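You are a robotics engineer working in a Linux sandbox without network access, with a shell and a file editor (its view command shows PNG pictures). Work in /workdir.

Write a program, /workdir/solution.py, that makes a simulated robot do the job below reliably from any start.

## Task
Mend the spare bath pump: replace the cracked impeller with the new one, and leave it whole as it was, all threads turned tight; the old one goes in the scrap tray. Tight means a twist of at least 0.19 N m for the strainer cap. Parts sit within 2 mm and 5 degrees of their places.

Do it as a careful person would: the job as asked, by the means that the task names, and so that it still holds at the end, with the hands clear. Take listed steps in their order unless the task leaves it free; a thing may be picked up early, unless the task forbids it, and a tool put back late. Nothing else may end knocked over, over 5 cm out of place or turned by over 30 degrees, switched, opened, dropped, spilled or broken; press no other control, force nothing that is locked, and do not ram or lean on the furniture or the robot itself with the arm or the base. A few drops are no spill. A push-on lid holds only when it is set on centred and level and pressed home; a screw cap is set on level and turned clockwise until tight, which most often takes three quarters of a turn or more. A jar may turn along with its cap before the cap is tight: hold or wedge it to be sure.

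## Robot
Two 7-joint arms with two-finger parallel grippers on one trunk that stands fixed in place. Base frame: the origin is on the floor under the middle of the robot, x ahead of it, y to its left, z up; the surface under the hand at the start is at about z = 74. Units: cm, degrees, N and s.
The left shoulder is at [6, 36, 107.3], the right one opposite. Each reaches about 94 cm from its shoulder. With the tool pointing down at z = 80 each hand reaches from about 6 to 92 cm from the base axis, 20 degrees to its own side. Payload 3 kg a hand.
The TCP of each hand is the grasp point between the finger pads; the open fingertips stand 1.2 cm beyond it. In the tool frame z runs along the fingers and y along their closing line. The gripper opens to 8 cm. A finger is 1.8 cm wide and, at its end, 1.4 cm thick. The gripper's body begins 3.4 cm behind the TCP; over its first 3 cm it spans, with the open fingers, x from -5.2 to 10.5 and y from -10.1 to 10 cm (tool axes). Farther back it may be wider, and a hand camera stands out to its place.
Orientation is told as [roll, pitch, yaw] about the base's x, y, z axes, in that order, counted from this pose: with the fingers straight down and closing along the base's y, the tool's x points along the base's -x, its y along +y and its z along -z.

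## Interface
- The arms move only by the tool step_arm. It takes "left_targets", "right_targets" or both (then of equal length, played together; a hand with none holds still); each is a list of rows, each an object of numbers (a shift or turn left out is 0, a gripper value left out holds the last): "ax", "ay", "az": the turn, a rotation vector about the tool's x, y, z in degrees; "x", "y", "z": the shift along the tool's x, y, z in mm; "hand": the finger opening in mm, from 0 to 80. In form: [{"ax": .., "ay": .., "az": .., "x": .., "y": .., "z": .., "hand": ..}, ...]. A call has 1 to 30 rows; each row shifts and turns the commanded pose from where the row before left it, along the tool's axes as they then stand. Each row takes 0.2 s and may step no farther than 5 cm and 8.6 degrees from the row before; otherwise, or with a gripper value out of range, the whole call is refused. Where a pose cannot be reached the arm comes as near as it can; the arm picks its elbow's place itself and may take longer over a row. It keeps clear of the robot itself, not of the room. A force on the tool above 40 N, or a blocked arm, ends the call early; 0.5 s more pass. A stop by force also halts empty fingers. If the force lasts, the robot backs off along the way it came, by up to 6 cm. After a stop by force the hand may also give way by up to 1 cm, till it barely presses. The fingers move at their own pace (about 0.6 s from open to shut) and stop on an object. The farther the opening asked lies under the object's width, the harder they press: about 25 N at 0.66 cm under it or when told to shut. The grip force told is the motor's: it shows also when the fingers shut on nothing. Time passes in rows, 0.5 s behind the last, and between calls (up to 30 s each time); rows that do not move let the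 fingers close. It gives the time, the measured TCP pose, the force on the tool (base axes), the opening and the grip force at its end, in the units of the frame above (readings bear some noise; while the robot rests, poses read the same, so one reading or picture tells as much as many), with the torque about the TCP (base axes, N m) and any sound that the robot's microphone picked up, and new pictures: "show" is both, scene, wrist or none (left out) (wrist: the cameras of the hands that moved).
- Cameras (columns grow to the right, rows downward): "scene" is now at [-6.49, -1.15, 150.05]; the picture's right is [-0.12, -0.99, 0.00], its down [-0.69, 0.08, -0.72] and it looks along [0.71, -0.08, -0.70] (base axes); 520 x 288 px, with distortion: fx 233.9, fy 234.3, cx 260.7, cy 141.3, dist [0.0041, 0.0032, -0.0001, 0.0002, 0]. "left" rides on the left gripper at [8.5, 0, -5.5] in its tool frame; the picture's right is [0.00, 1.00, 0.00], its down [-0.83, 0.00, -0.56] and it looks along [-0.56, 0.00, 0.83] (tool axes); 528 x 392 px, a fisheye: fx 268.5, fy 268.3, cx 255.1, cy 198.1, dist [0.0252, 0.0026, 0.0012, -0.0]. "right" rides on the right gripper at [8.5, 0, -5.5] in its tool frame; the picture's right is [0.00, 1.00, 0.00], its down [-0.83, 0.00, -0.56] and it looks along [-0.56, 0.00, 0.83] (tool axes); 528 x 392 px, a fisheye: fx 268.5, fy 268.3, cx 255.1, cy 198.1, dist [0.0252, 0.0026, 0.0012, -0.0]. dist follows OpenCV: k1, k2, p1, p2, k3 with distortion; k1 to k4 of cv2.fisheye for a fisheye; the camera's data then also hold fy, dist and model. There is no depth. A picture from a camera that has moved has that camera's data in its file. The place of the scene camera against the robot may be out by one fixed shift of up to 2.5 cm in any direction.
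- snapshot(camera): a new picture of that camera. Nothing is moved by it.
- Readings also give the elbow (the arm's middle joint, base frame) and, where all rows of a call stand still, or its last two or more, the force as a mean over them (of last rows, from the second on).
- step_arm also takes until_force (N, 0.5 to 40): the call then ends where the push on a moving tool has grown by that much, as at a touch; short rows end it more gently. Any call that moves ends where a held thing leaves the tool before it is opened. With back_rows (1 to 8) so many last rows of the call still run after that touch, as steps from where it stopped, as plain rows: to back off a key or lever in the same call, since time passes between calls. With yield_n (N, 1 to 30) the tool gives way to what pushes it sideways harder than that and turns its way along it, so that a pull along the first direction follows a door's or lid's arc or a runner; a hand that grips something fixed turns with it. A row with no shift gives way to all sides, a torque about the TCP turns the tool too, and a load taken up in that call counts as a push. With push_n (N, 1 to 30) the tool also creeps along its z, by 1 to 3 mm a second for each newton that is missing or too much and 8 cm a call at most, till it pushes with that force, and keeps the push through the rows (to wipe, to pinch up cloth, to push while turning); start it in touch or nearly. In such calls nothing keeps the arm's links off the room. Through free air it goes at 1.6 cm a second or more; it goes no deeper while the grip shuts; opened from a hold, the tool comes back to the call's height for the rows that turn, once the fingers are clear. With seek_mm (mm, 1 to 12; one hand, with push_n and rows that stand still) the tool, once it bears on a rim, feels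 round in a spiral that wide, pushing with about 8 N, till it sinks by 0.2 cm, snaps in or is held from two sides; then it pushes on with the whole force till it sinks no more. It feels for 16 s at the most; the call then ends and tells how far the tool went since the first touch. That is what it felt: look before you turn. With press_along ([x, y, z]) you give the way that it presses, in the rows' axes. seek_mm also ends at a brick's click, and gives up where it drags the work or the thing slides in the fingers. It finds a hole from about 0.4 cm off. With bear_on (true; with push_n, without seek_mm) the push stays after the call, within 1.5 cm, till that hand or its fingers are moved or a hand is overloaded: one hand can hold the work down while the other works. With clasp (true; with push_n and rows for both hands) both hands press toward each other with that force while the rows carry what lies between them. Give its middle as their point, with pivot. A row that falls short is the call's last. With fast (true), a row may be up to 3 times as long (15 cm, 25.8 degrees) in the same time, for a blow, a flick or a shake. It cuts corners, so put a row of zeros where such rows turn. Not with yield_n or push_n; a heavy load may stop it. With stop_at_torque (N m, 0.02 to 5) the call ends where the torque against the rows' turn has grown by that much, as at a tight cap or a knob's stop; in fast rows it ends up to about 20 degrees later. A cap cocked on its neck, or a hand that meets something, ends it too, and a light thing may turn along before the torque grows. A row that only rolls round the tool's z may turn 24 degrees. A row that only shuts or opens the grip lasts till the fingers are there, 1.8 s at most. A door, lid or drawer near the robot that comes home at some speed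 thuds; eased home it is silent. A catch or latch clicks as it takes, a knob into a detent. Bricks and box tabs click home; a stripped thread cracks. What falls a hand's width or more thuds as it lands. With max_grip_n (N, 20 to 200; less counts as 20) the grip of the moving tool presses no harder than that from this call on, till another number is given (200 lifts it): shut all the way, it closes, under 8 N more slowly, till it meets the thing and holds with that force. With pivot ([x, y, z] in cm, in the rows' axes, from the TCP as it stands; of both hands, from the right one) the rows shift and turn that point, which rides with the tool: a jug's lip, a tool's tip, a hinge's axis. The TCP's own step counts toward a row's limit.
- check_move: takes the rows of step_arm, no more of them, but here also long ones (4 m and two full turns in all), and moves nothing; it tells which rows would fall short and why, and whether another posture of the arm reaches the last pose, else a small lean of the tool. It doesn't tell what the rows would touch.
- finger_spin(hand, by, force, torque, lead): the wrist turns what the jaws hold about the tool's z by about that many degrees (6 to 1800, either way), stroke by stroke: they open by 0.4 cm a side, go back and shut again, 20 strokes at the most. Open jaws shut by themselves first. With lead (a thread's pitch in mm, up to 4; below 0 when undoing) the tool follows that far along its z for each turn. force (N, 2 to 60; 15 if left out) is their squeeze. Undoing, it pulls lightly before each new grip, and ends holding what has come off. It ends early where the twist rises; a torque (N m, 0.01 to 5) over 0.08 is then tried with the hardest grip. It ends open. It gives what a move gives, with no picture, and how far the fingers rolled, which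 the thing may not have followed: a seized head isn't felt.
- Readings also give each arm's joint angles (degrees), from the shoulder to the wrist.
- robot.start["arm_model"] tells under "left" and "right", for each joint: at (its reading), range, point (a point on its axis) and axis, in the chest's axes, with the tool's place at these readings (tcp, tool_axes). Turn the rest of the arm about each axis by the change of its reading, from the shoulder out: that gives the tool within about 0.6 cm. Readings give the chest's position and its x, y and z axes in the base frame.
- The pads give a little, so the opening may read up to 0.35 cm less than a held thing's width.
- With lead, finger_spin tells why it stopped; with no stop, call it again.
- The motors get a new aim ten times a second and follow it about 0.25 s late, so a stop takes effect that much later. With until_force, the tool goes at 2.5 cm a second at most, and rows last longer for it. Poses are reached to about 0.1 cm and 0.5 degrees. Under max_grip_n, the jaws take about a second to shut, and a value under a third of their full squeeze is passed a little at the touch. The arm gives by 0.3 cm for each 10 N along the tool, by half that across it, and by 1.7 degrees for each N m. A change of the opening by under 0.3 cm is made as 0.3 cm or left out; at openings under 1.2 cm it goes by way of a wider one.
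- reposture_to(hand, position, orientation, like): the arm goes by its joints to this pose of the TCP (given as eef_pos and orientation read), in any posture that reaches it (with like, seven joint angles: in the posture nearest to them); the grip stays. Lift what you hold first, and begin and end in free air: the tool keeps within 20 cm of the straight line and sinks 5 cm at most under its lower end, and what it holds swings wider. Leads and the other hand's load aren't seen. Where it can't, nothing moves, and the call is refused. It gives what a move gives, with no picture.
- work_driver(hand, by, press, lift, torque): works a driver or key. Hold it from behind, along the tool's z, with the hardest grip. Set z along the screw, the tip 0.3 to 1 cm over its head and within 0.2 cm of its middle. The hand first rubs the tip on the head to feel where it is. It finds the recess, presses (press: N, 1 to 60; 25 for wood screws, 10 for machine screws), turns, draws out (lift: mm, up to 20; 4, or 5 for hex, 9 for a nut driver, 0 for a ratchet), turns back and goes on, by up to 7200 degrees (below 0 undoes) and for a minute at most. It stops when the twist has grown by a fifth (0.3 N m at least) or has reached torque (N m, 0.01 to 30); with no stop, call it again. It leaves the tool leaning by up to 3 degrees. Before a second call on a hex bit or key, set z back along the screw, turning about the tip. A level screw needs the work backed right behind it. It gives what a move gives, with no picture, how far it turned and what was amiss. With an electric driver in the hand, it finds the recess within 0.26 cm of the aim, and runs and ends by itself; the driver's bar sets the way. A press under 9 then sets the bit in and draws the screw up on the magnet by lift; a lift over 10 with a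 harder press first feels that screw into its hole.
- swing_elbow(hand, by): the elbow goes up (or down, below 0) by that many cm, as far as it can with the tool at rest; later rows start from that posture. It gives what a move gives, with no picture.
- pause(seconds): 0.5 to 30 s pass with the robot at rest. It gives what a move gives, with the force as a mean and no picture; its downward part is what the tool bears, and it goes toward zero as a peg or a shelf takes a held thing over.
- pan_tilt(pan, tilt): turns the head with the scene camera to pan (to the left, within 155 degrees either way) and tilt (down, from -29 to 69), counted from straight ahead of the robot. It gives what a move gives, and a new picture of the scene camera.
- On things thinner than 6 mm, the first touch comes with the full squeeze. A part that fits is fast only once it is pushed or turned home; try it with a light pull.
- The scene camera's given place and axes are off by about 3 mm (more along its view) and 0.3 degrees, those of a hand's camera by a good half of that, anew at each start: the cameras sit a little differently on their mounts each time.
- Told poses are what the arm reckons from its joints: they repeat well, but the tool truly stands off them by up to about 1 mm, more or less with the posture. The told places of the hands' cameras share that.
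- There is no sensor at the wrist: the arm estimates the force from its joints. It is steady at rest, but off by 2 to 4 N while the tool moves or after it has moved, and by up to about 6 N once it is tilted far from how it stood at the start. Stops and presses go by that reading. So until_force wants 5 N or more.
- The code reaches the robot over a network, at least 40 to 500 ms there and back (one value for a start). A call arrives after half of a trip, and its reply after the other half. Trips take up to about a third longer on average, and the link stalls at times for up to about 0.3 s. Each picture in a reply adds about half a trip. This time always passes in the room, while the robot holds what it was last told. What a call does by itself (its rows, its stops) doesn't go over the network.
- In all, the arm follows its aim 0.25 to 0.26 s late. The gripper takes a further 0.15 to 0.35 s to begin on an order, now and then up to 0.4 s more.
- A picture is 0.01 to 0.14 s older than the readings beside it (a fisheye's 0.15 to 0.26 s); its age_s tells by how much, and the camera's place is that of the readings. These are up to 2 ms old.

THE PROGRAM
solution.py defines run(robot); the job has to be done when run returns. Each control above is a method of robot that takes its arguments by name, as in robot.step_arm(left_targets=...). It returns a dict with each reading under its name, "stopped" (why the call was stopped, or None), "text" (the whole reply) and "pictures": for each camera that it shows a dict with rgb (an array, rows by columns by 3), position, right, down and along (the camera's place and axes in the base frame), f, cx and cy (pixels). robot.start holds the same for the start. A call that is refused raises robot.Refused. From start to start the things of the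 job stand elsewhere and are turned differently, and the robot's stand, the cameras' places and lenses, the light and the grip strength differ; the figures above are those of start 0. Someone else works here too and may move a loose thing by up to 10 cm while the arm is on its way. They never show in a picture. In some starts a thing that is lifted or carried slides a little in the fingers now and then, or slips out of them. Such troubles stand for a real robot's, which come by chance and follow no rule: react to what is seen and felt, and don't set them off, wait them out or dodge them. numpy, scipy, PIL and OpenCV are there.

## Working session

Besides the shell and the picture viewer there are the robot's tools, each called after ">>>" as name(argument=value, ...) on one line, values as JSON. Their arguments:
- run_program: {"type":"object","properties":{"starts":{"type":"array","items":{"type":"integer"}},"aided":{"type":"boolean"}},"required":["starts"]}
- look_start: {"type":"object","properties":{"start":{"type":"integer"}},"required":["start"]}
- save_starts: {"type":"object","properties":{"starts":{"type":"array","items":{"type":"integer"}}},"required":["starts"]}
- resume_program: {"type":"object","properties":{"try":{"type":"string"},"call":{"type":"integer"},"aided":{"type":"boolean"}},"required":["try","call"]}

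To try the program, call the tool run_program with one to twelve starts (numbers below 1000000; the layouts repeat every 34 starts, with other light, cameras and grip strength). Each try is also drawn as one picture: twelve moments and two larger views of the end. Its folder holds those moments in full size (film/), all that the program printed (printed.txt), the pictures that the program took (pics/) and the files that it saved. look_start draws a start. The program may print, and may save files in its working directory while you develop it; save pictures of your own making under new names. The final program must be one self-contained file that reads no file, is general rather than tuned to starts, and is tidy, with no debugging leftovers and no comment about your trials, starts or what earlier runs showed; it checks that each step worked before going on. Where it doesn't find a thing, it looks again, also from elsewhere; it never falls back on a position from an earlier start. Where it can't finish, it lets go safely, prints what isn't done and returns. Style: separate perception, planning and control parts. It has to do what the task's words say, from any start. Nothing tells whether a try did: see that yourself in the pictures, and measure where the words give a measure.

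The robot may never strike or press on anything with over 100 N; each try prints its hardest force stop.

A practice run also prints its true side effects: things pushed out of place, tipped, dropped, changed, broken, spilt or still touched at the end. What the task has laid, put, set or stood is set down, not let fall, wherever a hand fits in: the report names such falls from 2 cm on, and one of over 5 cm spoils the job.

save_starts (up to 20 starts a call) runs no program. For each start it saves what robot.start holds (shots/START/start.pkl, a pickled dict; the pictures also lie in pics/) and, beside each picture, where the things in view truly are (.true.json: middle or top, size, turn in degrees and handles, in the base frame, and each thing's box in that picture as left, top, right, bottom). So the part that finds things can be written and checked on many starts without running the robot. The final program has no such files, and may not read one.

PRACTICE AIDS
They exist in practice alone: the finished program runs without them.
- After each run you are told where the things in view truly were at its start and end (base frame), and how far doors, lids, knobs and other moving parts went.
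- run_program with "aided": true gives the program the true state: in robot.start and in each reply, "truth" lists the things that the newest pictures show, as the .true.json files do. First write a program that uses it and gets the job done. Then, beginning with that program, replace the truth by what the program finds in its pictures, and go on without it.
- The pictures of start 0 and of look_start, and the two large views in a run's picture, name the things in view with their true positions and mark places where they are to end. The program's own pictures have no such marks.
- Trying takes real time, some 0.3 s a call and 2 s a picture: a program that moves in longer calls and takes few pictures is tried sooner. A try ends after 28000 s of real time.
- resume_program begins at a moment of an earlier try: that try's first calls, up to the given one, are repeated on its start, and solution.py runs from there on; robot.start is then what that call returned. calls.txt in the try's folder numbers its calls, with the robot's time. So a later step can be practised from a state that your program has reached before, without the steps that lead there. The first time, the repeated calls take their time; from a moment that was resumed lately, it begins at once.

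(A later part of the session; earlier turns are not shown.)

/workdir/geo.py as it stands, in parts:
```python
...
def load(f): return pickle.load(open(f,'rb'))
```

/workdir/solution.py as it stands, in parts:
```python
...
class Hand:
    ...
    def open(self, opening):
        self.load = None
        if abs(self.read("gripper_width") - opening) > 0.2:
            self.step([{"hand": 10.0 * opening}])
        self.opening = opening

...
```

```bash
cd /workdir && cat > sheet47.py <<'E'
import glob, json, os, numpy as np, cv2
import solution as S
from PIL import Image
rows=[]
for s in (125,126,127,128,129,130,132,133,134,135,136,137):
    fs=sorted(glob.glob(f'runs/047_start{s}/pics/*.png'))
    pics=[]
    for f in fs:
        if 'scene' in f: continue
        c=json.load(open(f[:-4]+'.json')); c['rgb']=np.array(Image.open(f).convert('RGB')); c['name']=os.path.basename(f)[:-4]
        pics.append(c)
    # the over-the-pump view is the most often repeated downward camera place
    down=[p for p in pics if p['along'][2]<-0.9]
    P=np.array([p['position'] for p in down])
    n=(np.linalg.norm(P[:,None]-P[None],axis=-1)<0.6).sum(1)
    ref=P[n.argmax()]
    sel=[p for p in down if np.linalg.norm(np.array(p['position'])-ref)<0.6][-9:]
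    tiles=[]
    for p in sel:
        t=cv2.resize(p['rgb'][138:258,195:315],(128,128),interpolation=cv2.INTER_CUBIC)
        cv2.putText(t,f"{s}:{p['name'][:3]}",(2,12),0,0.42,(255,255,0),1); tiles.append(t)
    tiles=[np.zeros((128,128,3),np.uint8)]*(9-len(tiles))+tiles
    rows.append(np.hstack(tiles))
Image.fromarray(np.vstack(rows)).save('sheet47.png')
E
python3 sheet47.py
```

```text
(no output)
```

View /workdir/sheet47.png

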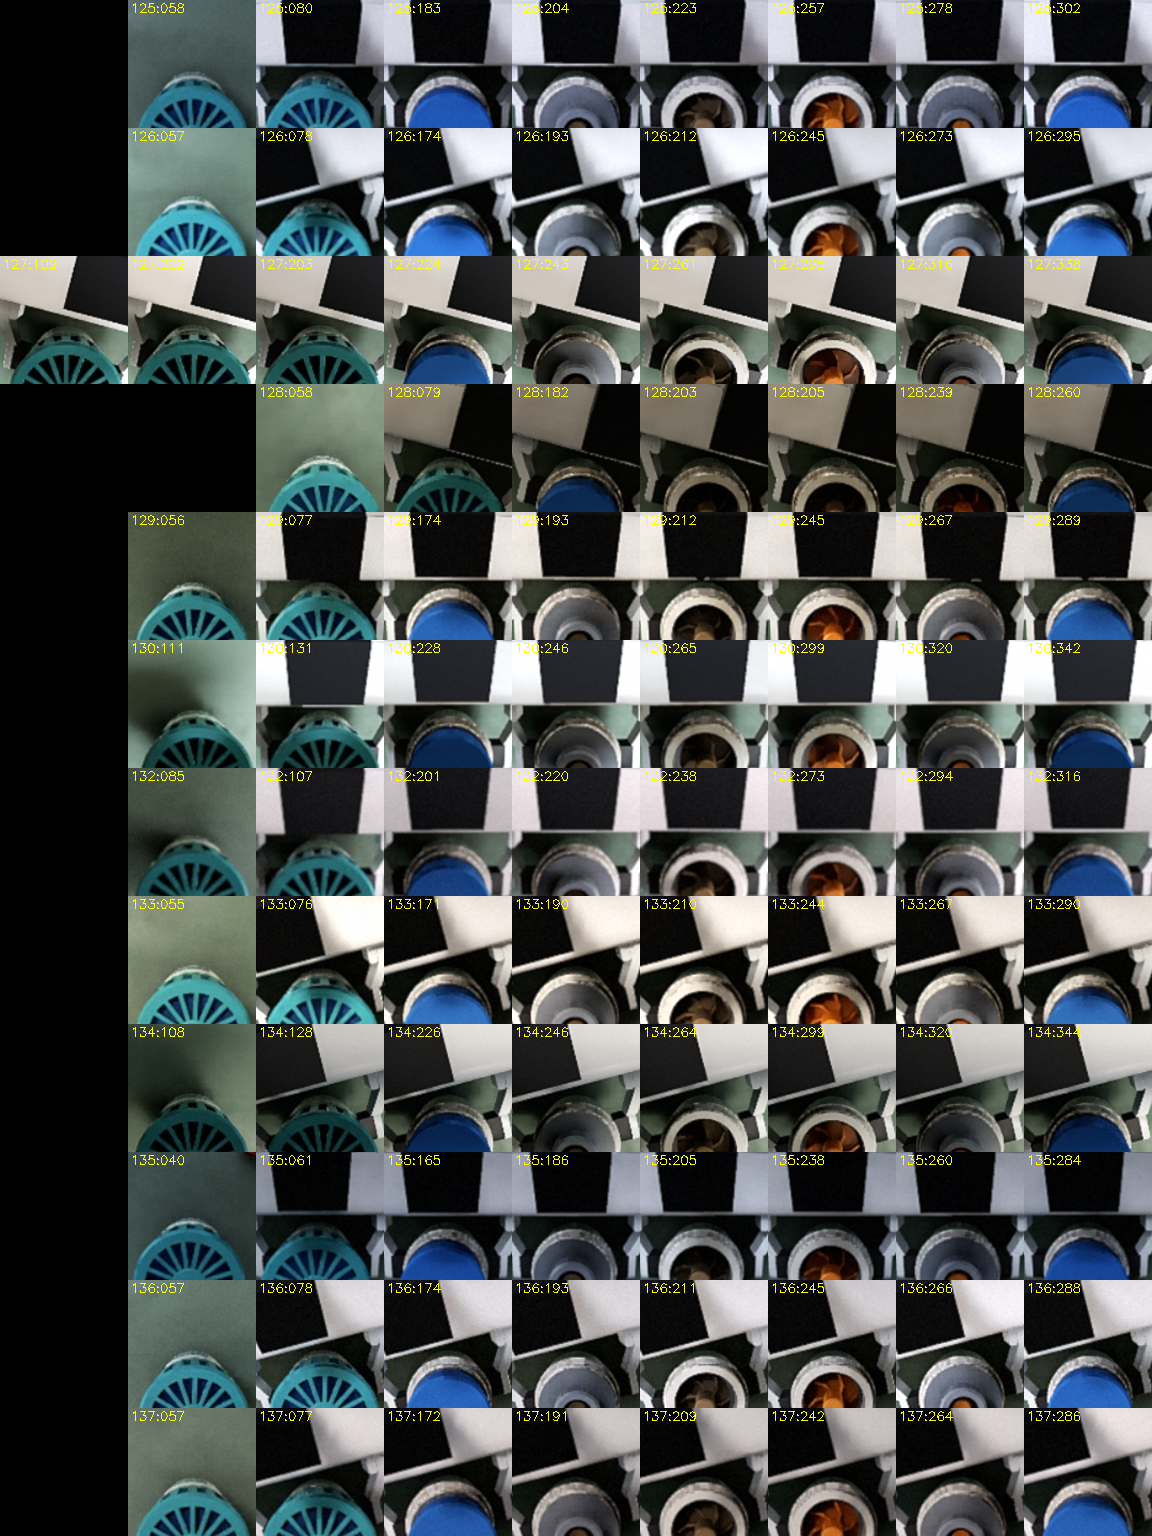

